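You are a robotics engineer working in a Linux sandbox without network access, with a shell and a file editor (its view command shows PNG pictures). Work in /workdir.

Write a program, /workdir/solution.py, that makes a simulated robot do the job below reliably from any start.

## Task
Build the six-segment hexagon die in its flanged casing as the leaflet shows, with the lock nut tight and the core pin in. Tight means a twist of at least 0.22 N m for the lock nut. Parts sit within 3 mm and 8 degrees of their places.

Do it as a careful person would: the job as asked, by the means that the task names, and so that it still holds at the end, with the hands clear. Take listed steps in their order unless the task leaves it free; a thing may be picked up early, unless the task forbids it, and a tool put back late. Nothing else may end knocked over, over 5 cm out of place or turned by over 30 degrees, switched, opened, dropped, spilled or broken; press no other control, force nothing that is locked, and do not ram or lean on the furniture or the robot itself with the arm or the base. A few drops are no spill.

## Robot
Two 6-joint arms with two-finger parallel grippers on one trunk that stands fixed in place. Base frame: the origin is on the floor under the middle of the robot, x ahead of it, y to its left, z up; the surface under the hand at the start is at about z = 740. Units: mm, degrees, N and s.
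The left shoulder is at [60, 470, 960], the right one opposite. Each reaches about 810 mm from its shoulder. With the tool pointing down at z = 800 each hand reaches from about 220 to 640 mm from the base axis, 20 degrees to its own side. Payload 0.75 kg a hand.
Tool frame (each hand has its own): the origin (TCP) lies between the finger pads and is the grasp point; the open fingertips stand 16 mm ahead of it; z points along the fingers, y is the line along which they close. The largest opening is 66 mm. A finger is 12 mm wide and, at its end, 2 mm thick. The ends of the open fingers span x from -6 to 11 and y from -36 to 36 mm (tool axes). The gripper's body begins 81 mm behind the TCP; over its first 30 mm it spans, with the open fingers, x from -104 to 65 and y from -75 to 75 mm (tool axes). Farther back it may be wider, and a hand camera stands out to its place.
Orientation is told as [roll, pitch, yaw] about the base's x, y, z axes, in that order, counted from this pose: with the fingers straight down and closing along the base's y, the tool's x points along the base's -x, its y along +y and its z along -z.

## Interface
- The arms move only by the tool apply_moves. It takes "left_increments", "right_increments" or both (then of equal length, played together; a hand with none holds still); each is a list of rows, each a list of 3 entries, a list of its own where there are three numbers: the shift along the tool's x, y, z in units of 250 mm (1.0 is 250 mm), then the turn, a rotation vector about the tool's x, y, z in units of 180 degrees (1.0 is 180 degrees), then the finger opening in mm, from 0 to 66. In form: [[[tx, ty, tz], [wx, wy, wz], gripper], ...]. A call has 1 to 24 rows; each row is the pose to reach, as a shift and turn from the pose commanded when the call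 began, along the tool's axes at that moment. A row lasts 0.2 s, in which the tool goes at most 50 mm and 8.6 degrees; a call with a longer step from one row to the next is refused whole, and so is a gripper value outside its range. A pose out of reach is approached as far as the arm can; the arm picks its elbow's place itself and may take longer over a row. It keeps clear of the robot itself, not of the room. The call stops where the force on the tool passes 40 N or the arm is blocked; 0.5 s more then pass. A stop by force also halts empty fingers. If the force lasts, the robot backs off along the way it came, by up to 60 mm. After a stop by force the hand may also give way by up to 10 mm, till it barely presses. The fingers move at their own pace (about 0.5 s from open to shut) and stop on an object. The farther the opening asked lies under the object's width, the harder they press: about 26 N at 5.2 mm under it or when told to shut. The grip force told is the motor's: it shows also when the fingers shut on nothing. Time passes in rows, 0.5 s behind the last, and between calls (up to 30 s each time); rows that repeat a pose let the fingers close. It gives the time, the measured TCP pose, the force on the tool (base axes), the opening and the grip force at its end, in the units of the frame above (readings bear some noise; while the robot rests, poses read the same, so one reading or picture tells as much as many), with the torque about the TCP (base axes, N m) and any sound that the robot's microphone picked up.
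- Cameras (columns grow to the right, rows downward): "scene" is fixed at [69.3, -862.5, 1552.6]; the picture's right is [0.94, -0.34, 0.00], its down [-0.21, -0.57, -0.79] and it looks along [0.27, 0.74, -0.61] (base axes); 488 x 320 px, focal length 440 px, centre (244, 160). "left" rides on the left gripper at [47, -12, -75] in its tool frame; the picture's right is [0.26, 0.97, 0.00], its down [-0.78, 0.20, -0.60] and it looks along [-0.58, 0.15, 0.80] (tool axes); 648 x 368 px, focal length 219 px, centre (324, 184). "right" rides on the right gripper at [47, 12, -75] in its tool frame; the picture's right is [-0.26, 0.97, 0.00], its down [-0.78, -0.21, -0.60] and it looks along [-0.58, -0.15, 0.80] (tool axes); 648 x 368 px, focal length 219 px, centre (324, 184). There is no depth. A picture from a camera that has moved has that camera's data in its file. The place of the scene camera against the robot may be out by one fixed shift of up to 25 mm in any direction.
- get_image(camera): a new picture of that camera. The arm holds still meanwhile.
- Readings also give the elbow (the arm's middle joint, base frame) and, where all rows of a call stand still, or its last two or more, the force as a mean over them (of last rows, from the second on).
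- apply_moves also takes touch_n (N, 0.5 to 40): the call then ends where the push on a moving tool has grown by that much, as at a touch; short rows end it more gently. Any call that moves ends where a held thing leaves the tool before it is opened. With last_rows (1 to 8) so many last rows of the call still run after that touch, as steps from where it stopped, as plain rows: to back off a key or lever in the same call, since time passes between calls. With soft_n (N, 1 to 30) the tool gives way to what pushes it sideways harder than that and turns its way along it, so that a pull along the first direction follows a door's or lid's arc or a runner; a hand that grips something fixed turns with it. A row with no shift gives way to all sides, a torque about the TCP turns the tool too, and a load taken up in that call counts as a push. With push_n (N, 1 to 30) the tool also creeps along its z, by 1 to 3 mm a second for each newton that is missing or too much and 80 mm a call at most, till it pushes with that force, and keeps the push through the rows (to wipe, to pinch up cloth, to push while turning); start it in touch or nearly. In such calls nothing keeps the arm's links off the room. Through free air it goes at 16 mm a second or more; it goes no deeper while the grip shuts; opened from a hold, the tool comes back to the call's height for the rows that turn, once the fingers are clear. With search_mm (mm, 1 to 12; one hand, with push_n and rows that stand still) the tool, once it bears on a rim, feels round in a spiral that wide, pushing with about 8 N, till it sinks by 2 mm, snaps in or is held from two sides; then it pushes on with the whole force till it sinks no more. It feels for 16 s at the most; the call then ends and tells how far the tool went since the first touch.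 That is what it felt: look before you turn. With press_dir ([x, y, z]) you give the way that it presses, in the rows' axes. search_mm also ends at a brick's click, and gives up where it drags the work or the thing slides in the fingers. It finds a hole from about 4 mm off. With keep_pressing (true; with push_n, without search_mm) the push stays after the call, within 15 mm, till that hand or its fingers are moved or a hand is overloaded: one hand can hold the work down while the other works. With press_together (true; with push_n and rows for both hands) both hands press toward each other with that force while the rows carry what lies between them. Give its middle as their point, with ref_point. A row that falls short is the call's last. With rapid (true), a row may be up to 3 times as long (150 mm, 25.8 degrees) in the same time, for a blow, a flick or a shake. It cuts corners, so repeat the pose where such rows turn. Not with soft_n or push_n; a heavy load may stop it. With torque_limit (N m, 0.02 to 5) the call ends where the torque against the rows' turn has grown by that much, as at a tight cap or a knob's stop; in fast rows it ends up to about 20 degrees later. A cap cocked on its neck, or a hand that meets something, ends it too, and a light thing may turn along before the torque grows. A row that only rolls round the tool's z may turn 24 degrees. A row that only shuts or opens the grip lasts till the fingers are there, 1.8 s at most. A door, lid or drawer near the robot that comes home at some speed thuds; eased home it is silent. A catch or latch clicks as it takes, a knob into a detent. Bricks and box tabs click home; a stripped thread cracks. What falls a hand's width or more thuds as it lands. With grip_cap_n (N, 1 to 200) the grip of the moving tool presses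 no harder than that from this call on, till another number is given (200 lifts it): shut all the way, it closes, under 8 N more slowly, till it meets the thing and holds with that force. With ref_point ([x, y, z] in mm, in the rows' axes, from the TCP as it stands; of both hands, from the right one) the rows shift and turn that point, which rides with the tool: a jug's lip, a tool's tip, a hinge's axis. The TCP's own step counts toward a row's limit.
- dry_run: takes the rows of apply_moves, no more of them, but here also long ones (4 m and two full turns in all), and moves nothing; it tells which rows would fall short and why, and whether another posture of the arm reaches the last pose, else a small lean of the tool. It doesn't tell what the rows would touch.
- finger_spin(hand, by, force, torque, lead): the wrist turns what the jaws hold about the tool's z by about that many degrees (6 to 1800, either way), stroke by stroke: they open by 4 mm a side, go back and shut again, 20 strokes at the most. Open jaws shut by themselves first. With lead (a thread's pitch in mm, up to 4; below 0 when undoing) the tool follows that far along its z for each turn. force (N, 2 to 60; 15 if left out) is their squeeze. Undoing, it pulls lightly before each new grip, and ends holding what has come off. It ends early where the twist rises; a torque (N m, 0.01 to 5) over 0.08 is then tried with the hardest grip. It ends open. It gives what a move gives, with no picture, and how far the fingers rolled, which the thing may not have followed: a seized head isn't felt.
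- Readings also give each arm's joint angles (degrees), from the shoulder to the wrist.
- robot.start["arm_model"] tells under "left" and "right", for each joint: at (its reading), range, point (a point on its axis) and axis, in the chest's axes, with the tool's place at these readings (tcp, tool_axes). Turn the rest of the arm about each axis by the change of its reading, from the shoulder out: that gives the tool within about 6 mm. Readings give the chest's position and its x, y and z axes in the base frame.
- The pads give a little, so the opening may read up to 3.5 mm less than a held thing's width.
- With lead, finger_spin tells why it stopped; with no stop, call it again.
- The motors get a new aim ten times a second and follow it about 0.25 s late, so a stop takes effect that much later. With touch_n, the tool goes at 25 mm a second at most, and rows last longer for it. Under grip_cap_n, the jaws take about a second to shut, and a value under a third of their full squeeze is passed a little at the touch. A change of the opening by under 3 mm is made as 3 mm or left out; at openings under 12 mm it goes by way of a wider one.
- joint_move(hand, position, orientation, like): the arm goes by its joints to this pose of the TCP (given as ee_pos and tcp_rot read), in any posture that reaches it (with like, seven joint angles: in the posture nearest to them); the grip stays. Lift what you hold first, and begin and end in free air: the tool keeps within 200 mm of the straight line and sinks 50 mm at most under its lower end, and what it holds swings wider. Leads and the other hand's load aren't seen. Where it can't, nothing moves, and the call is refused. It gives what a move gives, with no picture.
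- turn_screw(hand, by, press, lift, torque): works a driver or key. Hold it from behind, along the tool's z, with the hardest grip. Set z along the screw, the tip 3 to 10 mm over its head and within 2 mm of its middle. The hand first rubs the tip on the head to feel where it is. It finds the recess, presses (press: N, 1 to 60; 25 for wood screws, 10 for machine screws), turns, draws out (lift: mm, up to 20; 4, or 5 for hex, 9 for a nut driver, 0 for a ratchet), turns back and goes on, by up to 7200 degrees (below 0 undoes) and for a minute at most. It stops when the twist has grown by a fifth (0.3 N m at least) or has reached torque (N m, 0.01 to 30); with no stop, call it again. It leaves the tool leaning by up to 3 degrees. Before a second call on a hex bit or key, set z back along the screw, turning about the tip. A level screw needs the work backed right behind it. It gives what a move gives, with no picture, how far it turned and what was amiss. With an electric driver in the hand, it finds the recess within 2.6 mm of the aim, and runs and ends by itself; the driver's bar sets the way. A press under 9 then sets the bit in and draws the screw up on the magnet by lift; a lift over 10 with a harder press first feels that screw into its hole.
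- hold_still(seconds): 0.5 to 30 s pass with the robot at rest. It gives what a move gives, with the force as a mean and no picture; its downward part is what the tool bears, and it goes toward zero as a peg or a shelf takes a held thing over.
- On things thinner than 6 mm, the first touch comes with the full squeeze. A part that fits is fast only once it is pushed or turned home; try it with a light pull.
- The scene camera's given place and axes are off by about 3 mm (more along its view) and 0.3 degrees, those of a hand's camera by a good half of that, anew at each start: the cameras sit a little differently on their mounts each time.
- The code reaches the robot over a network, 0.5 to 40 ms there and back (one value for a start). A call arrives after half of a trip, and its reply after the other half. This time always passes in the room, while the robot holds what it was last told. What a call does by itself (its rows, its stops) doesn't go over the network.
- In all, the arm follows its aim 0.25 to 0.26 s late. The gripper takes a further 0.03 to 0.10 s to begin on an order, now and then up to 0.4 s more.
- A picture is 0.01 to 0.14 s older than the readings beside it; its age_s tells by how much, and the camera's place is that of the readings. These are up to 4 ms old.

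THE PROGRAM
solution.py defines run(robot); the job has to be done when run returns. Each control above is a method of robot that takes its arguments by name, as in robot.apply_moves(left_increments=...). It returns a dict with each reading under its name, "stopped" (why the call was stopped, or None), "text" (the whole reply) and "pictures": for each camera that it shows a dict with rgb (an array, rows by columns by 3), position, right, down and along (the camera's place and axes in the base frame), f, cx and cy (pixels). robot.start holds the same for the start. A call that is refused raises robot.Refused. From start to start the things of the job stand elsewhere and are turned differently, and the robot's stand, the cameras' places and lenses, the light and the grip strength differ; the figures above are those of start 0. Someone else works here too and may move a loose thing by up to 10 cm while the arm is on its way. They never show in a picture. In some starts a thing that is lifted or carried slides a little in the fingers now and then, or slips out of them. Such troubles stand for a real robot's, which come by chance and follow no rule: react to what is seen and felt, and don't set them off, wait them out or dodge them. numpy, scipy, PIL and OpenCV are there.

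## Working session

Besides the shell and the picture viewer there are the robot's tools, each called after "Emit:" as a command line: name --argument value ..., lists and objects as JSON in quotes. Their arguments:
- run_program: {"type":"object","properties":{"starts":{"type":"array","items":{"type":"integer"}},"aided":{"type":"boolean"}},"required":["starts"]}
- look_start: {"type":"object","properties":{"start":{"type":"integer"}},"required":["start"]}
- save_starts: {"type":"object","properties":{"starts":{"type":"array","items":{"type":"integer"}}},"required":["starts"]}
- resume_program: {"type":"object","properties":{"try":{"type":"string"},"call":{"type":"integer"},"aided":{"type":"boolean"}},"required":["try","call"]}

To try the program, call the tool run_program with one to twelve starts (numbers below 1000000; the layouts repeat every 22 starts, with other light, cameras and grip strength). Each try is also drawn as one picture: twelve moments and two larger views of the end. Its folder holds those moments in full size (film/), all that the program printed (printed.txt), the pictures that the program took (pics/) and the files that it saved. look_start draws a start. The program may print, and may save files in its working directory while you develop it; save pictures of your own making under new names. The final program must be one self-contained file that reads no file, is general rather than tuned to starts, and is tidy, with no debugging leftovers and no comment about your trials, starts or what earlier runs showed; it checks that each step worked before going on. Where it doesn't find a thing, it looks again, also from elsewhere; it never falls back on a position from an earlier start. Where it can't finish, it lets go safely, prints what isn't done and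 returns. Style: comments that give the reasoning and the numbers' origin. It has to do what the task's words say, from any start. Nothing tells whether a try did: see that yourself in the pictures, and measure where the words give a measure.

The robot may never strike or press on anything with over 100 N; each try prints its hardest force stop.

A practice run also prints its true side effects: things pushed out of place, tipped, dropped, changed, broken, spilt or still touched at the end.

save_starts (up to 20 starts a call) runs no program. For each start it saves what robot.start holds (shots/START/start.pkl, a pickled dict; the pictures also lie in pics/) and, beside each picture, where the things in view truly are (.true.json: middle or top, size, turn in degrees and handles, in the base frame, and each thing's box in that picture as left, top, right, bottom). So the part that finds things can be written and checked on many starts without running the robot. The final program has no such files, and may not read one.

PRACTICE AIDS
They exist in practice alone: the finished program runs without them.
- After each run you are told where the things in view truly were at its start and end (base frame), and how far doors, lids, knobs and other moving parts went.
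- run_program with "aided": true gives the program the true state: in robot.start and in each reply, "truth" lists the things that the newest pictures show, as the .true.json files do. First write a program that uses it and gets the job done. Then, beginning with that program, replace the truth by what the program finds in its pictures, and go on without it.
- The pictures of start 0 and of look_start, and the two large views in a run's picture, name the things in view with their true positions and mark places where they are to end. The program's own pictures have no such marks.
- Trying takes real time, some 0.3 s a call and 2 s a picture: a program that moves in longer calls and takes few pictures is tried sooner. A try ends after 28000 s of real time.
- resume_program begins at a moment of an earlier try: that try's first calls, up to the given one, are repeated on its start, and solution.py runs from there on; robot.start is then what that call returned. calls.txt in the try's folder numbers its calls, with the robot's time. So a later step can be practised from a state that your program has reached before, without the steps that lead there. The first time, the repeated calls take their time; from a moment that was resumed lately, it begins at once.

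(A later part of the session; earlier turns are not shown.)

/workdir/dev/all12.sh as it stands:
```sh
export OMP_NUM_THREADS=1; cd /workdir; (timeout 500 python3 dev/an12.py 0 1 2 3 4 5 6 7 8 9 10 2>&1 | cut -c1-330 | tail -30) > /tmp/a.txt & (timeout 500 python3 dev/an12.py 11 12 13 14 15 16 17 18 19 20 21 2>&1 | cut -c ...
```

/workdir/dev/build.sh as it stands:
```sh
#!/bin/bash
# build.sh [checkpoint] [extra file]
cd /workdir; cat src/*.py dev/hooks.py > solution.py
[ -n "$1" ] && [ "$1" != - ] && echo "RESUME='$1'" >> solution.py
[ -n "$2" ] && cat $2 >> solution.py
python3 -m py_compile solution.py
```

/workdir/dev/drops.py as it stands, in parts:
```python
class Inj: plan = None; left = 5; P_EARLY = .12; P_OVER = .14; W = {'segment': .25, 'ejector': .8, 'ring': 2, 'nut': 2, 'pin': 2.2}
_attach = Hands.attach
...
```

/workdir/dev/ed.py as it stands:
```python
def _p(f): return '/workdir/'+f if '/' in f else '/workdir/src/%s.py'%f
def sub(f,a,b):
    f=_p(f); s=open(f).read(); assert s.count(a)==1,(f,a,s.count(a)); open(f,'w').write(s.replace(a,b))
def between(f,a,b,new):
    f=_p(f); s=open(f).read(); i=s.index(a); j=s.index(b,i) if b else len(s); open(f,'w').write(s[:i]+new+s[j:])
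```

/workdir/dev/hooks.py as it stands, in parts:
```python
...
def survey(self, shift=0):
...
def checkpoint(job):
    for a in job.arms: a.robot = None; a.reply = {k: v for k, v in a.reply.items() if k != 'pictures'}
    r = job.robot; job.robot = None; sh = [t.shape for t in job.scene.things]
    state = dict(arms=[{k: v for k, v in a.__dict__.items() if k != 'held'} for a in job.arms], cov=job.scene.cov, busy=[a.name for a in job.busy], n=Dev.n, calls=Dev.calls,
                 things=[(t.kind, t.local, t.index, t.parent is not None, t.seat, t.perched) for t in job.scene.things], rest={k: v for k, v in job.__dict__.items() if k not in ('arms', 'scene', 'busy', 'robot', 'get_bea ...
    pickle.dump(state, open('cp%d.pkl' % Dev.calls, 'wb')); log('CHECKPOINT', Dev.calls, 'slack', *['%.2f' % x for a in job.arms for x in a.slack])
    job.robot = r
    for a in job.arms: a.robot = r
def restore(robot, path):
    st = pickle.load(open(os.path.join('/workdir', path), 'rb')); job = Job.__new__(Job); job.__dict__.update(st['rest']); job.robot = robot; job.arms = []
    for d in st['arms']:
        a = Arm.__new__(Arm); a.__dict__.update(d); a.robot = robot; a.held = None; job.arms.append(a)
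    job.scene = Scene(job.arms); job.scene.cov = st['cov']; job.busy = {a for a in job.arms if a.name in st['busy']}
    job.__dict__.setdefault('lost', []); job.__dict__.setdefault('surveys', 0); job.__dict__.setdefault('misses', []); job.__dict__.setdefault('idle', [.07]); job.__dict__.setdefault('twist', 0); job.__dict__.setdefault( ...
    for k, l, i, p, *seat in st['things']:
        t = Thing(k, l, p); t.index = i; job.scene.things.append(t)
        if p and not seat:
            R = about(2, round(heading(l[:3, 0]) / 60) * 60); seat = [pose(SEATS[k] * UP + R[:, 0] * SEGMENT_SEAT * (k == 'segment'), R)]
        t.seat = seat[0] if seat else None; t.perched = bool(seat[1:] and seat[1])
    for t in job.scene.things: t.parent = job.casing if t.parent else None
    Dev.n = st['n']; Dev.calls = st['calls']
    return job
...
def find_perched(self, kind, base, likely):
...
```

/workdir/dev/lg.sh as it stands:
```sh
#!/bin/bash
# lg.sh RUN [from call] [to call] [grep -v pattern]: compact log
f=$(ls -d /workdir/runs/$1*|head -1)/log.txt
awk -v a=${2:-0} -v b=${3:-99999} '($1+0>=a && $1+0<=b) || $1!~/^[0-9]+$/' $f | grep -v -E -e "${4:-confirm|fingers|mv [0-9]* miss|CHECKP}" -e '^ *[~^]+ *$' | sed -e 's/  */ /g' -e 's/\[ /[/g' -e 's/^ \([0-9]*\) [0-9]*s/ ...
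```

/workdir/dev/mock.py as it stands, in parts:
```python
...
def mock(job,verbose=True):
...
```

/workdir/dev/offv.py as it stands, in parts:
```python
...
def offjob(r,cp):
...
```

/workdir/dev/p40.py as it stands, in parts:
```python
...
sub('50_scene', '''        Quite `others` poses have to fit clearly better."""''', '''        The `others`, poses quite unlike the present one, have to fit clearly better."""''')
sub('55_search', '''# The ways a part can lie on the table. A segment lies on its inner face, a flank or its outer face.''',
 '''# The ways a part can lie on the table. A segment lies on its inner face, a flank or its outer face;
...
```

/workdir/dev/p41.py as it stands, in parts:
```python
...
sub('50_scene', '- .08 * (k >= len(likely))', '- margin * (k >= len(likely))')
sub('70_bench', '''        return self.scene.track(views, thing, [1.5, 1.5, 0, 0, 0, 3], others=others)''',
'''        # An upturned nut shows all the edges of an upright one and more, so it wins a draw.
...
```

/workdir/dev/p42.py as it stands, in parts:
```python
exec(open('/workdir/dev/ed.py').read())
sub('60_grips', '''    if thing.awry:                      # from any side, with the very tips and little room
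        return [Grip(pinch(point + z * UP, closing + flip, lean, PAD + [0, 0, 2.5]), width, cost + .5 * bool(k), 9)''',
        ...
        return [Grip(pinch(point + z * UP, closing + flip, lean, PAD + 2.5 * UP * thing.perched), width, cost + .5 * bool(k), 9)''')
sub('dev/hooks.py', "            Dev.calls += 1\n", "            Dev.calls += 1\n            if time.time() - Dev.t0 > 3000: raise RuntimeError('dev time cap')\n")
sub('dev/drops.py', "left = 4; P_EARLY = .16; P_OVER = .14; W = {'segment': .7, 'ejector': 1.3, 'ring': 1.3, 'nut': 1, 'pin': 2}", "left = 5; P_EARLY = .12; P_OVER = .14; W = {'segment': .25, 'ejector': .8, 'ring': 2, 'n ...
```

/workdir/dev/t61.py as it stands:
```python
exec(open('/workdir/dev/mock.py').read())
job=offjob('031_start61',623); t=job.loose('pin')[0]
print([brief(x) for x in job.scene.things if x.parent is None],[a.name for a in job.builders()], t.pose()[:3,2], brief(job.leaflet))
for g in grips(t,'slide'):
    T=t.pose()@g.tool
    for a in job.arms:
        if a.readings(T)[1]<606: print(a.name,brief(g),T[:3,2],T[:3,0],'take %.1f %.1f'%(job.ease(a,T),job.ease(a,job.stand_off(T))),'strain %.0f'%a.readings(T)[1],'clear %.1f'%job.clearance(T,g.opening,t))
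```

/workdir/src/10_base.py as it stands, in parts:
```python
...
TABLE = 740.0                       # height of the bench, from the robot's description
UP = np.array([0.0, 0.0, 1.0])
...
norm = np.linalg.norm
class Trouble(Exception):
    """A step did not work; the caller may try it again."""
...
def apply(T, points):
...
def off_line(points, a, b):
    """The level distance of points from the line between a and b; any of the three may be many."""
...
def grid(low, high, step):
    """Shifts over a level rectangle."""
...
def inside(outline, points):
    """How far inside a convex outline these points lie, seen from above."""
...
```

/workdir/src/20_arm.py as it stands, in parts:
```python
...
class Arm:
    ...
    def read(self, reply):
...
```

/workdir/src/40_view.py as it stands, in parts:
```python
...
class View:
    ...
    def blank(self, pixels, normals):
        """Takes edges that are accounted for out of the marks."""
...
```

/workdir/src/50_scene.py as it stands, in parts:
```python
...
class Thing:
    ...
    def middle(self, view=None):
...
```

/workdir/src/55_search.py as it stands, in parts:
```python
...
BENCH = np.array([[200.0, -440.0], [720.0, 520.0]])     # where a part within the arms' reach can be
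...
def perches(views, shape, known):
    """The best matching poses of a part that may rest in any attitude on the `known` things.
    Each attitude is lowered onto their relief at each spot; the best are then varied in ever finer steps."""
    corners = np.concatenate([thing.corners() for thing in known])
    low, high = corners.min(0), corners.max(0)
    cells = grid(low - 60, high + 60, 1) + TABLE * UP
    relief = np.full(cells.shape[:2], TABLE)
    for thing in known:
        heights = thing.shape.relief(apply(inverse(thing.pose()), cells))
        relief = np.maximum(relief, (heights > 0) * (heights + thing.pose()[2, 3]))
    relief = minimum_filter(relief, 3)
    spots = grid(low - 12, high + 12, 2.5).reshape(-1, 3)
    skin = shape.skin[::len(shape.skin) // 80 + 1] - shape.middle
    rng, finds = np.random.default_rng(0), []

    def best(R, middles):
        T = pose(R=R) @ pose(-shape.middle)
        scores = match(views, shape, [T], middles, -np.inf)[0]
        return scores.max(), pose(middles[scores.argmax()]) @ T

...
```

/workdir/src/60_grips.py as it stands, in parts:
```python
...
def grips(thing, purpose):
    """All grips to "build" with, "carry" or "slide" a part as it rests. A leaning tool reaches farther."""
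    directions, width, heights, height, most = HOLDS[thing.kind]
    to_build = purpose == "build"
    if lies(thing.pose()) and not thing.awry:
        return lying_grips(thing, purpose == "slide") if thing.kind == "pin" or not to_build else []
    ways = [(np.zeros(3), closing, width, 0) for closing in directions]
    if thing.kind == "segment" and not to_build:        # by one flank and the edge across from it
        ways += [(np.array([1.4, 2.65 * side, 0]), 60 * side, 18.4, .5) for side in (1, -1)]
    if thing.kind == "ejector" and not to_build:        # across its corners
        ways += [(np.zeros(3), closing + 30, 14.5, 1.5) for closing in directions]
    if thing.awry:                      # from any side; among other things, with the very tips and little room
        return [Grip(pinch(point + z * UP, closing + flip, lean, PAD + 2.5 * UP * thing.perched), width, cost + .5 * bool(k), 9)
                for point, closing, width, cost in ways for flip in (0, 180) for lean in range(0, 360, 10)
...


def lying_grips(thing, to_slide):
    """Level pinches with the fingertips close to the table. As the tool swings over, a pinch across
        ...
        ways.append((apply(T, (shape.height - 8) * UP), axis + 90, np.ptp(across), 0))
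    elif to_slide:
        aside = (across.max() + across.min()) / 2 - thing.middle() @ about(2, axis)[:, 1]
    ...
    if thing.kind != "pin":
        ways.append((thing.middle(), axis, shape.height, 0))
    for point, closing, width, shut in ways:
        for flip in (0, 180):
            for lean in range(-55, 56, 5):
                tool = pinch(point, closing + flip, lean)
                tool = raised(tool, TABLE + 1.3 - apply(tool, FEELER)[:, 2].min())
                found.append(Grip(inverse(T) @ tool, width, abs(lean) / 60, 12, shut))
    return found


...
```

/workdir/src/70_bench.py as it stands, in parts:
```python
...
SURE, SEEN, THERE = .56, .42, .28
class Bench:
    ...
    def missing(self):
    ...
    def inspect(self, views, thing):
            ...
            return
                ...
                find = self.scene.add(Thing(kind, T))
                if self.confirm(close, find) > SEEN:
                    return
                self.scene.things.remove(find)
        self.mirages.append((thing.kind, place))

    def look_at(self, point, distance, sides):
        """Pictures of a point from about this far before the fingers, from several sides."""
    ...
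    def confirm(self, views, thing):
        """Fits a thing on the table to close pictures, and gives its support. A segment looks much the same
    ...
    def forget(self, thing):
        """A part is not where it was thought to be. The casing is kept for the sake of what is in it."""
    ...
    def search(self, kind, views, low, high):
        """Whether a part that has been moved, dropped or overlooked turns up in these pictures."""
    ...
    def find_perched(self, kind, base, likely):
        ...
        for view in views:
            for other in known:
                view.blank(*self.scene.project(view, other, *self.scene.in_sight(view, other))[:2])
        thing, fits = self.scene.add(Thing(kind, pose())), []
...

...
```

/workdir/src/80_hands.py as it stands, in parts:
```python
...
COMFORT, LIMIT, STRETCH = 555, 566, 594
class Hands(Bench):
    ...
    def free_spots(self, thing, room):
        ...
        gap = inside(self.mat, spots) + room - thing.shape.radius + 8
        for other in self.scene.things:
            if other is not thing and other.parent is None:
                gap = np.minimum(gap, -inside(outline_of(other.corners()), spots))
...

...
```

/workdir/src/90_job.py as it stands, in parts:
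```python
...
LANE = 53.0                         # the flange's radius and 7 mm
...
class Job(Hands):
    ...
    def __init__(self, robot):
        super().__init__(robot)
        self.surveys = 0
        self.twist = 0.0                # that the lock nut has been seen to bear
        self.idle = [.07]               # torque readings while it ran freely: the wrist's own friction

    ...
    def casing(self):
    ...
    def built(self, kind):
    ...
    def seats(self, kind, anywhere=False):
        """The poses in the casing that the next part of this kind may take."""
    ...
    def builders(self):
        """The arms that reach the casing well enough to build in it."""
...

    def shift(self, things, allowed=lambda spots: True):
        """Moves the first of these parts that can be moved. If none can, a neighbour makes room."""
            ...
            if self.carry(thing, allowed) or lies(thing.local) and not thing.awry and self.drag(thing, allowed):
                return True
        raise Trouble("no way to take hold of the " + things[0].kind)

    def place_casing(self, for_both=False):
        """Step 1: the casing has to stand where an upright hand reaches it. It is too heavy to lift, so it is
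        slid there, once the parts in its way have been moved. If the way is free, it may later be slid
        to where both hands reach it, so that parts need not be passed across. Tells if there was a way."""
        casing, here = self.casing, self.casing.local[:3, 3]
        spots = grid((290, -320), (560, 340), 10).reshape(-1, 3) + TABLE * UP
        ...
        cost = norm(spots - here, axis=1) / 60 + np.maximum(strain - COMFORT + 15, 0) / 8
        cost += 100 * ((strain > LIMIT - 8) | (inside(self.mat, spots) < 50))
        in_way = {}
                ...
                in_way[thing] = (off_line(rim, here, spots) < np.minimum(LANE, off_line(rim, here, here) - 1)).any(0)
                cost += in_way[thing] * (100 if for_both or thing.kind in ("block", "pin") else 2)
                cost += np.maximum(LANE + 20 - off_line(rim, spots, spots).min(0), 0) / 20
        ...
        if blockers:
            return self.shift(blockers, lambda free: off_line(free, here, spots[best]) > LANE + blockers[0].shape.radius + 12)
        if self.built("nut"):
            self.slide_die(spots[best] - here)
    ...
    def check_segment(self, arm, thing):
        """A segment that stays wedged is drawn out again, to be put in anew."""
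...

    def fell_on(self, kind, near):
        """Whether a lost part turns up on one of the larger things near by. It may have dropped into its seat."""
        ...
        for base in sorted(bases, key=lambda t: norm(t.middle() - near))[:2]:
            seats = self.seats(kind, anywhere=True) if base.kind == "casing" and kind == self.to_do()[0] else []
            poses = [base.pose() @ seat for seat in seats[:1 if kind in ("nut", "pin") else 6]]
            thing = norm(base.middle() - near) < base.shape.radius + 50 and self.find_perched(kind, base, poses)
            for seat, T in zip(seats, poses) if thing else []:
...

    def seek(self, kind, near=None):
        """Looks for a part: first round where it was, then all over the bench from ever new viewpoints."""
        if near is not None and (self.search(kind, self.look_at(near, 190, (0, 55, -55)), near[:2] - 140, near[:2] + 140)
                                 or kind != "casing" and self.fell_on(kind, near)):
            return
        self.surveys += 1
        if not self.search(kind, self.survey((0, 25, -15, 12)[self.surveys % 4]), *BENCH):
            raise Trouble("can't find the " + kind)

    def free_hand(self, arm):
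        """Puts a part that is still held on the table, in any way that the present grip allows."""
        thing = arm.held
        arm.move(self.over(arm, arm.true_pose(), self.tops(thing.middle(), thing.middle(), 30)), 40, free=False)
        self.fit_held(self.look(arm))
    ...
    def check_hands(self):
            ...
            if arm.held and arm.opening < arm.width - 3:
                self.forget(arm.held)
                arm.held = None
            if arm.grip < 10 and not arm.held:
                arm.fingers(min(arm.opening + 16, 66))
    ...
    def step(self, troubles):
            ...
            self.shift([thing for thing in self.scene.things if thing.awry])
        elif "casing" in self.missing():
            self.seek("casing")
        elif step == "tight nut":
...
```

```bash
cd /workdir && python3 - <<'E'
exec(open('dev/ed.py').read())
sub('70_bench',"                if self.confirm(close, find) > SEEN:\n                    return\n","                # Off the mat there are the parts of other kits, which may look much alike.\n                if self.confirm(close, find) > (SEEN if inside(self.mat, place) > 0 else SURE):\n                    return\n")
sub('60_grips','lying_grips(thing, purpose == "slide") if','lying_grips(thing, purpose) if')
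sub('60_grips','def lying_grips(thing, to_slide):','def lying_grips(thing, purpose):')
sub('60_grips','    elif to_slide:','    elif purpose == "slide":')
sub('60_grips','''        ways.append((thing.middle(), axis, shape.height, 0))
''','''        ways.append((thing.middle(), axis, shape.height, 0))
    elif purpose != "build":            # by its shank, should its head lie against something
        ways += [(apply(T, z * UP), axis + 90, 6, 0) for z in (12, 36)]
''')
sub('60_grips','abs(lean) / 60, 12, shut))','abs(lean) / 60 + 2 * (width < 8), 12, shut))')
E
export OMP_NUM_THREADS=1; python3 dev/t60.py 031_start61 623 pin;  python3 dev/t60.py 031_start60 581 pin; cat dev/perch.py; grep PERCH runs/031_start64/log.txt | cut -c1-400; dev/lg.sh 031_start64 365 396 | cut -c1-140 | tail -22
```

```text
  none pin@[ 574.5  171.3  744.9]
  carry (pin@[ 396.3  147.3  744.9],left,grip(lean 87 w 12)) -> [ 481.2  157.2  746.1] y-140 zz 0.1 0.5s
  BUILD (pin@[ 456.0  136.0  744.9],left,grip(lean 57 w 12)) 0.0s
# offline: perch.py show|test files...
exec(open('/workdir/dev/fake.py').read())
d_likely=[0]
def loadp(f):
    d=pickle.load(open(f,'rb')); views=[]; arms=[]
    for v in d['views']:
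        a=FakeArm(v); arms.append(a); views.append(View(a,dict(rgb=v['rgb'],f=v['f'],cx=v['c'][0]+.5,cy=v['c'][1]+.5)))
    sc=Scene(arms); sc.cov*=1e-4; base=None
    for k,T,p,b in d['things']:
        if abs(T[:3,3]).max()<1: continue
        t=sc.add(Thing(k,T)); t.p=p; sc.put(t,T,None,ON_TABLE*.1)
        if b: base=t
    cas=sc.of_kind('casing')[0]
    for t in sc.things:
        if t.p: sc.put(t,inverse(cas.local)@t.local,cas,SEATED); t.seat=t.local
    job=Job.__new__(Job); job.scene=sc; job.look_at=lambda *a:views; job.arms=arms; job.lost=[]
    tr=d['truth']; tr=tr['things'] if isinstance(tr,dict) else tr
    b=[u for u in tr if NAMES.get(u['name'])==base.kind]; b=min(b,key=lambda u:norm(u['centre']-base.middle())) if b else None
    off=base.middle()-b['centre'] if b else 0
    known=[t.middle() for t in sc.things if t.kind==d['kind']]
    c=[(np.array(u['centre'])+off,u['tilt']) for u in tr if NAMES.get(u['name'])==d['kind'] and all(norm(np.array(u['centre'])+off-k)>5 for k in known)]
    c=min(c,key=lambda c:norm(c[0]-base.middle())) if c else (np.zeros(3),0)
    d_likely[0]=d.get('likely',[])
    return job,views,base,d['kind'],c
def pic(job,views,base,thing,z=2.5,h=64):
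    ims=[]
    for v in views:
        c=v.pixels(apply(inverse(v.T),base.middle()+10*UP)); x,y=(np.clip(c,h,v.size-h)-h).astype(int)
        im=cv2.resize((255*(v.rgb[y:y+2*h,x:x+2*h,::-1]/255.)**.8).astype(np.uint8),None,fx=z,fy=z,interpolation=cv2.INTER_CUBIC)
        if thing is not None:
            for u in (job.scene.project(v,thing,*job.scene.in_sight(v,thing))[0]-[x,y]+.5)*z-.5: cv2.circle(im,(int(round(u[0])),int(round(u[1]))),0,(0,0,255),-1)
        ims.append(im)
    return ims+[0*ims[0]]*(4-len(ims))
if __name__=='__main__':
    ims=[]; SEEN=0
    for f in sys.argv[1:]:
        job,views,base,kind,c=loadp(f); t0=time.time(); _s=job.scene.support; S=[]
        job.scene.support=lambda v,t:(S.append((_s(v,t),norm(t.middle()-c[0]))),S[-1][0])[1]
        t=job.find_perched(kind,base,d_likely[0])
        print(f[5:],kind,'on',base.kind,len(views),'true',(c[0]-base.middle()).round().astype(int),c[1],'err %.1f tilt %d'%(norm(t.middle()-c[0]),np.degrees(np.arccos(t.local[2,2]))),' '.join('%.2f/%.0f'%s for s in sorted(S)[::-1][:6]),'%.0fs'%(time.time()-t0),flush=True)
        ims+=pic(job,views,base,t)
    cv2.imwrite('/workdir/v/a.png',montage(ims,4))
 108  205s    PERCH ejector on casing 0.70 [16.4 33.1 24.6] tilt 179 [(325, -140, 781, -37, 0)] [(308, -172, 757, -98, 0)]
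 408  714s    PERCH segment on casing None [(320, -5, 776, -160, 0), (344, 4, 776, 21, 0), (342, -9, 776, -40, 0), (334, 12, 776, 80, 0), (401, 26, 754, -156, 43), (322, 7, 776, 140, 0)] [(332, -1, 757, -100, 0)]
394 adj v75 tool [0.0 0.0 0.0 0.0 0.0 0.0] 
394 > inspect (v73,v74,v75) segment@[214.1 29.0 746.0]
394 adj v75 tool [0.0 0.0 0.0 0.0 0.0 0.0] 
394 > inspect (v73,v74,v75) segment@[295.8 26.4 746.0]
394 adj v75 tool [0.0 0.0 0.0 0.0 0.0 0.0] 
394 > inspect (v73,v74,v75) segment@[321.6 54.8 746.0]
394 adj v75 tool [0.0 0.0 0.0 0.0 0.0 0.0] 
394 > inspect (v73,v74,v75) segment@[234.2 -114.4 746.2]
394 adj v75 tool [0.0 0.0 0.0 0.0 0.0 0.0] 
394 > inspect (v73,v74,v75) segment@[252.5 8.1 746.2]
394 adj v75 tool [0.0 0.0 0.0 0.0 0.0 0.0] 
394 > inspect (v73,v74,v75) segment@[237.5 -67.6 746.0]
394 adj v75 tool [0.0 0.0 0.0 0.0 0.0 0.0] 
394 > inspect (v73,v74,v75) segment@[204.2 -6.0 746.0]
394 adj v75 tool [0.0 0.0 0.0 0.0 0.0 0.0] 
394 > inspect (v73,v74,v75) segment@[375.8 -31.8 746.0]
394 adj v75 tool [0.0 0.0 0.0 0.0 0.0 0.0] 
394 > inspect (v73,v74,v75) segment@[253.3 -72.6 746.2]
394 adj v75 tool [0.0 0.0 0.0 0.0 0.0 0.0] 
394 < search False 
394 > fell_on segment [332.5 -18.5 740.0]
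394 > find_perched segment casing@[333.7 -1.1 757.1] ([331.6 -13.8 762.1] y-99)
```

```bash
cd /workdir && grep -m1 " things" runs/031_start64/log.txt | cut -c1-500; export OMP_NUM_THREADS=1; python3 dev/t61.py 2>&1 | grep "w 6" | cut -c1-120 | sed -n '1,14p;27,36p'
```

```text
  59   95s  things ring@[402.9  61.1 748.0] segment@[ 497.5 -191.4  754.0] segment@[ 518.3 -103.8  753.9] segment@[476.0  94.7 754.0] segment@[ 446.9 -113.1  754.0] ejector@[402.2 -68.3 759.0] nut@[543.0   8.4 755.0] segment@[387.6 -22.7 754.0] segment@[429.7 270.0 754.0] pin@[ 587.3 -260.2  779.0] casing@[ 310.2 -175.4  757.1] block@[ 590.0 -238.5  752.9]
left grip(lean 77 w 6) [ 0.2 -0.0 -1.0] [-1.0  0.2 -0.2] take 1.1 0.8 strain 581 clear 2.8
left grip(lean 72 w 6) [ 0.3 -0.1 -1.0] [-0.9  0.2 -0.3] take 0.1 0.0 strain 564 clear -1.9
left grip(lean 67 w 6) [ 0.3 -0.1 -0.9] [-0.9  0.2 -0.3] take 0.0 0.0 strain 548 clear -5.6
left grip(lean 62 w 6) [ 0.4 -0.1 -0.9] [-0.9  0.2 -0.4] take 0.0 0.0 strain 532 clear -7.5
left grip(lean 57 w 6) [ 0.5 -0.1 -0.9] [-0.8  0.2 -0.5] take 0.0 0.0 strain 517 clear -10.0
left grip(lean 52 w 6) [ 0.6 -0.1 -0.8] [-0.8  0.2 -0.6] take 0.5 0.3 strain 503 clear -12.1
left grip(lean 47 w 6) [ 0.6 -0.1 -0.8] [-0.7  0.2 -0.6] take 1.4 1.3 strain 490 clear -14.6
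left grip(lean 42 w 6) [ 0.7 -0.2 -0.7] [-0.7  0.2 -0.7] take 1.9 1.8 strain 479 clear -17.1
left grip(lean 37 w 6) [ 0.7 -0.2 -0.6] [-0.6  0.1 -0.8] take 2.3 2.2 strain 469 clear -17.4
left grip(lean 32 w 6) [ 0.8 -0.2 -0.6] [-0.6  0.1 -0.8] take 2.2 2.0 strain 461 clear -18.0
left grip(lean 32 w 6) [ 0.8 -0.2 -0.6] [ 0.6 -0.1  0.8] take 1.3 1.2 strain 459 clear -16.2
left grip(lean 37 w 6) [ 0.7 -0.2 -0.6] [ 0.6 -0.1  0.8] take 1.7 1.6 strain 466 clear -2.5
left grip(lean 42 w 6) [ 0.7 -0.2 -0.7] [ 0.7 -0.2  0.7] take 1.8 1.6 strain 475 clear -17.6
left grip(lean 47 w 6) [ 0.6 -0.1 -0.8] [ 0.7 -0.2  0.6] take 2.0 1.8 strain 486 clear -17.3
left grip(lean 62 w 6) [ 0.4 -0.1 -0.9] [-0.9  0.2 -0.4] take 0.0 0.0 strain 510 clear -9.8
left grip(lean 57 w 6) [ 0.5 -0.1 -0.9] [-0.8  0.2 -0.5] take 0.0 0.0 strain 495 clear -10.7
left grip(lean 52 w 6) [ 0.6 -0.1 -0.8] [-0.8  0.2 -0.6] take 0.9 0.7 strain 481 clear -10.8
left grip(lean 47 w 6) [ 0.6 -0.1 -0.8] [-0.7  0.2 -0.6] take 1.7 1.6 strain 468 clear -14.8
left grip(lean 42 w 6) [ 0.7 -0.2 -0.7] [-0.7  0.2 -0.7] take 2.1 1.9 strain 457 clear -17.7
left grip(lean 37 w 6) [ 0.7 -0.2 -0.6] [-0.6  0.1 -0.8] take 2.3 2.2 strain 447 clear -17.6
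left grip(lean 32 w 6) [ 0.8 -0.2 -0.6] [-0.6  0.1 -0.8] take 2.2 2.1 strain 440 clear -17.9
left grip(lean 32 w 6) [ 0.8 -0.2 -0.6] [ 0.6 -0.1  0.8] take 1.4 1.3 strain 437 clear -16.2
left grip(lean 37 w 6) [ 0.7 -0.2 -0.6] [ 0.6 -0.1  0.8] take 1.6 1.4 strain 444 clear -2.5
left grip(lean 42 w 6) [ 0.7 -0.2 -0.7] [ 0.7 -0.2  0.7] take 1.7 1.6 strain 453 clear -17.8
```

```bash
cd /workdir && python3 - <<'E'
exec(open('dev/ed.py').read())
sub('60_grips','for z in (12, 36)]','for z in (6, 20, 36)]')
sub('90_job','''                return True
        raise Trouble("no way to take hold of the " + things[0].kind)
''','''                return True
        if casing_too and norm(self.casing.middle() - things[0].middle()) < 110 and self.place_casing(at_least=50):
            return True
        raise Trouble("no way to take hold of the " + things[0].kind)
''')
sub('90_job','def shift(self, things, allowed=lambda spots: True):','def shift(self, things, allowed=lambda spots: True, casing_too=True):')
between('90_job','    def place_casing(self','        casing, here =','''    def place_casing(self, for_both=False, at_least=0):
        """Step 1: the casing has to stand where an upright hand reaches it. It is too heavy to lift, so it is
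        slid there, once the parts in its way have been moved. If the way is free, it may later be slid to where
        both hands reach it, so that parts need not be passed across, or `at_least` so far aside, to make room.
        Tells if there was a way."""
''')
sub('90_job','cost += 100 * ((strain > LIMIT - 8) | (inside(self.mat, spots) < 50))','cost += 100 * ((strain > LIMIT - 8) | (inside(self.mat, spots) < 50) | (norm(spots - here, axis=1) < at_least))')
sub('90_job','(100 if for_both or thing.kind in ("block", "pin") else 2)','(100 if for_both or at_least or thing.kind in ("block", "pin") else 2)')
sub('90_job','''            return self.shift(blockers, lambda free: off_line(free, here, spots[best]) > LANE + blockers[0].shape.radius + 12)
''','''            room = LANE + blockers[0].shape.radius + 12
            return self.shift(blockers, lambda free: off_line(free, here, spots[best]) > room, casing_too=False)
''')
E
export OMP_NUM_THREADS=1; python3 dev/t60.py 031_start61 623 pin; cat > dev/t61b.py <<'E'
exec(open('/workdir/dev/mock.py').read())
job=offjob('031_start61',623); job.slide_die=lambda s:print('slide_die',s); print(job.place_casing(at_least=50))
E
python3 dev/t61b.py; dev/lg.sh 031_start70 300 700 'confirm|fingers|mv [0-9]* miss|CHECKP|inspect|adj v|held|truth' | grep -n -A22 DROP | tail -60 | cut -c1-150
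```

```text
  carry (pin@[ 574.5  171.3  744.9],left,grip(lean 72 w 6)) -> [ 390.3  115.6  746.1] y80 zz 0.1 0.9s
  BUILD (pin@[ 396.0  148.0  744.9],left,grip(lean 57 w 12)) 0.0s
 623    0s  > place_casing
slide_die [-36.2  36.9  -0.3]
 623    0s  < place_casing True 
True
79-459 > build nut
80-459 > pick right nut@[306.0 -91.5 754.9] grip(lean 0 w 58)
--
83:480 DROP nut@[327.6 -6.7 825.0] casing [321.1 -0.3 757.3] open 0.0
84-481 TROUBLE the right arm's move ended early (dropped)
85-481 TROUBLE the right arm's move ended early (dropped)
86-481 > forget nut@[327.3 -7.2 825.5]
87-483 > seek nut [327.3 -7.2 740.0]
88-493 > search nut (v90,v91,v92) [187.3 -147.2] [467.3 132.8]
89-493 < search True 
90-493 > build nut
91-493 > pick right nut@[363.5 -51.8 755.1] grip(lean 0 w 58)
92-502 mv 14 c miss [-0.2 -0.1 -1.0 -0.0 0.2 -0.1] F [-0.5 -0.3 0.4]
93-504 > insert right [0.0 0.0 32.0] y-120 50.00 50.00 0 0 0
94:507 DROP nut@[354.2 -63.4 824.7] casing [321.5 -0.1 757.3] open 0.0
95-508 TROUBLE the right arm's move ended early (dropped)
96-508 TROUBLE the right arm's move ended early (dropped)
97-508 > forget nut@[354.0 -63.7 824.8]
98-510 > seek nut [354.0 -63.7 740.0]
99-520 > search nut (v95,v96,v97) [214.0 -203.7] [494.0 76.3]
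100-520 < search True 
101-520 > build nut
102-520 > pick right nut@[356.3 -66.5 755.0] grip(lean 0 w 58)
103-528 mv 14 c miss [-0.6 -0.4 0.0 -0.3 0.3 -0.1] F [1.6 2.9 -0.5]
104-530 > insert right [0.0 0.0 32.0] y0 50.00 50.00 0 0 0
105-542 > sink right [321.8 1.4 814.2] y-67 0
106-543 mv 9 c miss [-0.8 -1.7 -6.1 -0.5 0.2 -0.0] F [-1.3 0.7 -1.4]
107-544 < sink True [1.1 1.3 2.1 -0.0 -0.1 -0.0]
108-544 > sink right [321.8 1.4 803.2] y-67 0
109-545 mv 9 c miss [0.3 0.0 -1.7 -0.1 -0.2 0.0] F [-1.6 -4.6 -2.8]
110-545 < sink True [0.3 0.0 -1.7 -0.1 -0.2 0.0]
111-545 > let_go right 12
112-547 mv 22 c miss [-0.4 -1.0 -2.3 -0.2 0.2 0.1] F [1.3 1.7 -0.4]
113-547 > shows_in_seat right nut@[322.2 0.3 787.3] 0.28
114-549 < shows_in_seat True 
115-549 > screw
116-549 > grip_nut right nut@[321.7 0.3 787.3] -114
--
148:631 DROP pin@[626.9 -109.0 832.9] casing [328.5 14.3 757.3] open 0.0
149-632 TROUBLE the right arm's move ended early (dropped)
150-632 TROUBLE the right arm's move ended early (dropped)
151-632 > forget pin@[626.0 -109.9 833.5]
152-634 > seek pin [626.0 -109.9 740.0]
153-644 > search pin (v115,v116,v117) [486.0 -249.9] [766.0 30.1]
154-644 < search True 
155-644 > build pin
156-644 > pick right pin@[627.9 -109.9 779.0] grip(lean 30 w 12)
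157-652 mv 14 c miss [0.5 0.3 -3.4 0.1 -0.1 0.1] F [-4.6 -3.8 0.6]
158-655 mv 28 c miss [1.6 1.9 3.8 0.3 -0.2 0.0] F [-0.2 0.6 -1.2]
159-655 > insert right [-0.0 -0.0 8.0] y80 56 46 56 0 0
160-665 > sink right [328.4 11.1 853.1] y-99 0
161-666 mv 10 c miss [1.0 0.3 -0.0 -0.1 0.1 -0.1] F [0.0 0.4 -1.3]
162-666 < sink True [1.0 0.3 -0.0 -0.1 0.1 -0.1]
163-666 > sink right [328.4 11.1 822.1] y-99 0
164-667 mv 31 c miss [0.3 0.4 -0.3 0.1 0.0 -0.1] F [0.6 1.2 -1.1]
165-667 < sink True [0.3 0.4 -0.3 0.1 0.0 -0.1]
166-667 > let_go right 12
167-669 mv 22 c miss [0.1 0.6 0.8 0.0 0.1 -0.1] F [0.3 0.5 -0.1]
168-669 > shows_in_seat right pin@[328.9 13.6 781.3] 0.28
169-671 < shows_in_seat True 
```

```bash
cd /workdir && python3 - <<'E'
exec(open('dev/ed.py').read())
sub('55_search','cells = grid(low - 60, high + 60, 1) + TABLE * UP','cells = grid(low - 2 * shape.radius - 2, high + 2 * shape.radius + 2, 1) + TABLE * UP')
sub('55_search','spots = grid(low - 12, high + 12, 2.5).reshape(-1, 3)','spots = grid(low - .85 * shape.radius, high + .85 * shape.radius, 2.5).reshape(-1, 3)')
between('90_job','    def fell_on(self','            seats = self.seats(kind, anywhere','''    def fell_on(self, kind, near, within):
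        """Whether a lost part turns up on or against a thing near by. It may have dropped into its seat."""
        gaps = {t: norm((t.middle() - near)[:2]) - t.shape.radius for t in self.scene.things if t.parent is None}
        for base in sorted((t for t in gaps if within[0] <= gaps[t] < within[1]), key=gaps.get):
''')
sub('90_job','thing = norm(base.middle() - near) < base.shape.radius + 50 and self.find_perched(kind, base, poses)','thing = self.find_perched(kind, base, poses)')
between('90_job','    def seek(self','    def free_hand','''    def seek(self, kind, near=None):
        """Looks for a part: first round where it was, then all over the bench from ever new viewpoints."""
        dropped = near is not None and kind != "casing"
        if near is not None and self.search(kind, self.look_at(near, 190, (0, 55, -55)), near[:2] - 140, near[:2] + 140):
            return
        if dropped and self.fell_on(kind, near, (-np.inf, 40)):
            return
        self.surveys += 1
        if not (self.search(kind, self.survey((0, 25, -15, 12)[self.surveys % 4]), *BENCH)
                or dropped and self.fell_on(kind, near, (40, 150))):
            raise Trouble("can't find the " + kind)

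''')
sub('90_job','''                self.forget(arm.held)
                arm.held = None
''','''                if norm((arm.held.middle() - self.casing.middle())[:2]) < 70 and not self.built("ring"):
                    self.shaken = self.built("segment")
                self.forget(arm.held)
                arm.held = None
''')
sub('90_job','''        elif "casing" in self.missing():
''','''        elif self.shaken:
            self.check_segment(self.builders()[0], self.shaken.pop())
        elif "casing" in self.missing():
''')
sub('90_job','''        self.surveys = 0
''','''        self.surveys = 0                # made in search of a part; each is from other viewpoints
        self.shaken = []                # segments in the casing that a falling part may have knocked out
''')
sub('dev/hooks.py',"job.__dict__.setdefault('lost', []);","job.shaken = []; job.__dict__.setdefault('lost', []);")
sub('dev/hooks.py',"('arms', 'scene', 'busy', 'robot', 'get_bearings')","('arms', 'scene', 'busy', 'robot', 'get_bearings', 'shaken')")
E
export OMP_NUM_THREADS=1; python3 dev/perch.py runs/031_start66/perch539.pkl | cut -c1-200; sed -n '150,200p' dev/hooks.py
```

```text
031_start66/perch539.pkl nut on casing 4 true [ 39 -56   9] 24 err 1.6 tilt 23 0.61/2 0.61/2 0.61/2 0.61/2 0.61/2 0.61/2 62s
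    finally: globals()['perches'] = _p; Dev.quiet = False
    log('PERCH', kind, 'on', base.kind, t and '%.2f %s tilt %d' % (_s(S[0], t), t.middle() - base.middle(), np.degrees(np.arccos(t.local[2, 2]))), Dev.truth and [u for u in tr(kind) if u[2] > 757 or u[4]], Dev.truth and tr(base.kind))
    return t
Bench.find_perched = find_perched
def run(robot):
    Dev.out = open('log.txt', 'w'); robot = Spy(robot)
    try:
        if RESUME and robot.start['clock'] > 1: job = restore(robot, min(RESUME.split(','), key=lambda p: abs(max(a['reply']['clock'] for a in pickle.load(open('/workdir/' + p, 'rb'))['arms']) - robot.start['clock']))); job.get_bearings = lambda: None
        else: job = Job(robot)
        Dev.job = job
        (EXTRA or Job.run)(job)
    except Exception as e:
        log(traceback.format_exc()); print('EXC', repr(e))
    print('calls', Dev.calls, 'real %.0f cpu %.0f' % (time.time() - Dev.t0, time.process_time()), {k[:5]: (Dev.cnt[k], int(v)) for k, v in Dev.wait.items()})
RESUME = None; EXTRA = None
```

```bash
cd /workdir && python3 - <<'E'
exec(open('dev/ed.py').read())
sub('70_bench','''            for other in known:
                view.blank(''','''            for other in self.scene.things:
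                view.blank(''')
sub('dev/drops.py',"left = 5; P_EARLY = .12; P_OVER = .14; W = {'segment': .25, 'ejector': .8, 'ring': 2, 'nut': 2, 'pin': 2.2}","left = 4; P_EARLY = .2; P_OVER = .05; W = {'segment': .7, 'ejector': 1.2, 'ring': .8, 'nut': .8, 'pin': 2}")
E
export OMP_NUM_THREADS=1; time bash dev/all12.sh 2>&1 | cut -c1-110 | tail -24; python3 dev/t46b.py 2>&1 | cut -c1-150 | tail -5
```

```text
0 13 1s l:eje20>(276,-32) r:eje0 r:seg0 r:seg0 r:SLIDEcas0>(300,-10) l:seg0 l:seg0 l:seg10 l:seg30>(444,88) l:
1 12 0s r:eje0 r:seg0 r:SLIDEcas0>(300,-10) l:seg0 l:seg0 l:seg0 l:seg0 r:seg30>(552,-296) r:seg0 r:rin0 l:nut
2 12 1s l:SLIDEcas15>(480,120) r:eje0>(336,4) l:eje0 l:seg0 l:seg0 l:seg0 l:seg0 l:SLIDEcas0>(320,0) r:seg10 r
3 12 1s l:SLIDEcas0>(290,30) r:eje0 l:seg0 l:seg0 l:seg0 l:seg0 l:seg5 l:seg20>(540,220) l:seg0 r:rin0 l:nut0 
4 13 1s l:eje0 l:seg0 l:seg10 l:seg10 l:SLIDEcas0>(300,10) r:seg5 r:seg15>(444,-92) r:seg0 l:seg25>(456,100) l
5 14 1s l:SLIDEcas5>(510,180) r:eje55>(324,4) l:eje0 l:seg0 l:seg0 l:seg0 l:seg0 l:seg0 l:seg10 l:SLIDEcas0>(3
6 15 2s l:SLIDEcas25>(460,110) r:eje10>(266,23 L180) l:eje40>(288,64) l:eje0 l:seg0 l:seg0 l:seg10 l:seg10 l:S
7 15 1s r:eje20 r:seg0 r:SLIDEcas0>(290,-30) l:seg0 r:seg35>(480,-128) r:seg0 l:seg25>(468,112) l:seg0 r:seg25
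8 13 1s l:SLIDEcas15>(480,140) r:eje0>(276,40) l:eje0 l:seg0 l:seg0 l:seg0 l:seg0 l:seg5 l:SLIDEcas0>(320,0) r
9 13 1s l:eje60>(528,196) l:eje0 l:seg0 l:seg0 l:seg0 l:seg10 l:SLIDEcas0>(300,10) r:seg0 r:seg0 r:rin0 r:nut2
10 14 1s l:SLIDEcas0>(320,0) r:eje40>(480,-128) r:eje0 l:seg0 l:seg0 l:seg5 l:seg5 r:seg35>(480,-128) r:seg0 l
11 12 1s l:eje0 l:seg0 l:seg0 l:seg0 l:seg10 l:SLIDEcas0>(320,0) r:seg0 r:seg20>(540,-224) r:seg0 r:rin0 r:nut
12 15 1s l:SLIDEcas5>(450,100) l:SLIDEcas0>(300,10) r:eje0 r:seg0 l:seg0 r:seg5 r:seg20>(456,-104) r:seg0 r:se
13 12 0s r:eje10 r:seg0 r:seg0 r:seg0 r:seg10 r:SLIDEcas0>(320,0) l:seg0 l:seg0 r:rin0 r:nut20>(480,-128) r:nu
14 12 1s r:SLIDEcas0>(340,0) l:eje20 l:seg0 l:seg0 l:seg0 l:seg0 l:seg10 l:seg25>(468,112) l:seg0 l:rin0 r:nut
15 12 1s r:eje0>(312,16) l:eje0 l:seg0 l:seg0 l:seg0 l:seg0 l:seg0 l:seg10 l:rin0 l:SLIDEcas0>(300,10) r:nut0 
16 13 1s l:eje20 l:seg0 l:seg0 l:seg0 l:seg0 l:SLIDEcas0>(300,10) r:seg0 l:seg20>(552,244) l:seg0 r:rin0 l:nut
17 15 1s l:SLIDEcas5>(530,210) r:eje25>(288,-20) l:eje0 l:seg0 l:seg0 l:seg0 l:seg0 r:seg10>(336,4) l:seg0 r:s
18 13 1s l:eje15 l:seg0 l:seg0 l:seg0 l:seg0 l:seg0 l:seg0 l:rin25>(480,124) l:rin0 l:SLIDEcas0>(300,10) l:nut
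19 14 1s r:eje5 r:seg10 r:SLIDEcas0>(320,0) l:seg0 l:seg5 l:seg25>(420,64) l:seg0 l:seg25>(468,112) l:seg0 r:s
20 12 1s r:eje0 r:seg0 r:seg0 r:seg0 r:seg5 r:SLIDEcas0>(300,-10) l:seg0 l:seg0 l:rin0 l:nut30>(432,76) l:nut0
21 16 2s r:eje0 l:seg0>(276,-20) r:seg0 l:seg15>(288,-44) r:seg0 l:seg0>(276,-20) r:seg0 l:seg0>(276,-20) r:se
-0.9999999994727192 True
right grip(lean 140 w 58) take [447.5 -99.9 763.4] [ 0.6  0.0 -0.8] [-0.0  1.0 -0.0] 17.472318866179542 put [ 403.9 -130.9  777.0] [-0.7  0.3 -0.6] ax
  rests [ 396.0 -128.0  769.0] [-0.9  0.3  0.0] True
right grip(lean 50 w 58) take [ 383.4 -123.4  775.9] [ 0.6 -0.2 -0.8] [-0.3 -0.9 -0.0] 15.162657977560329 put [ 425.5 -113.6  768.4] [ 0.7 -0.3 -0.6] 
  rests [ 432.0 -116.0  755.0] [ 0.0  0.0  1.0] False
real	0m10.298s
user	0m18.724s
sys	0m0.915s
```

```bash
cd /workdir && dev/build.sh - dev/drops.py
```

```text
(no output)
```

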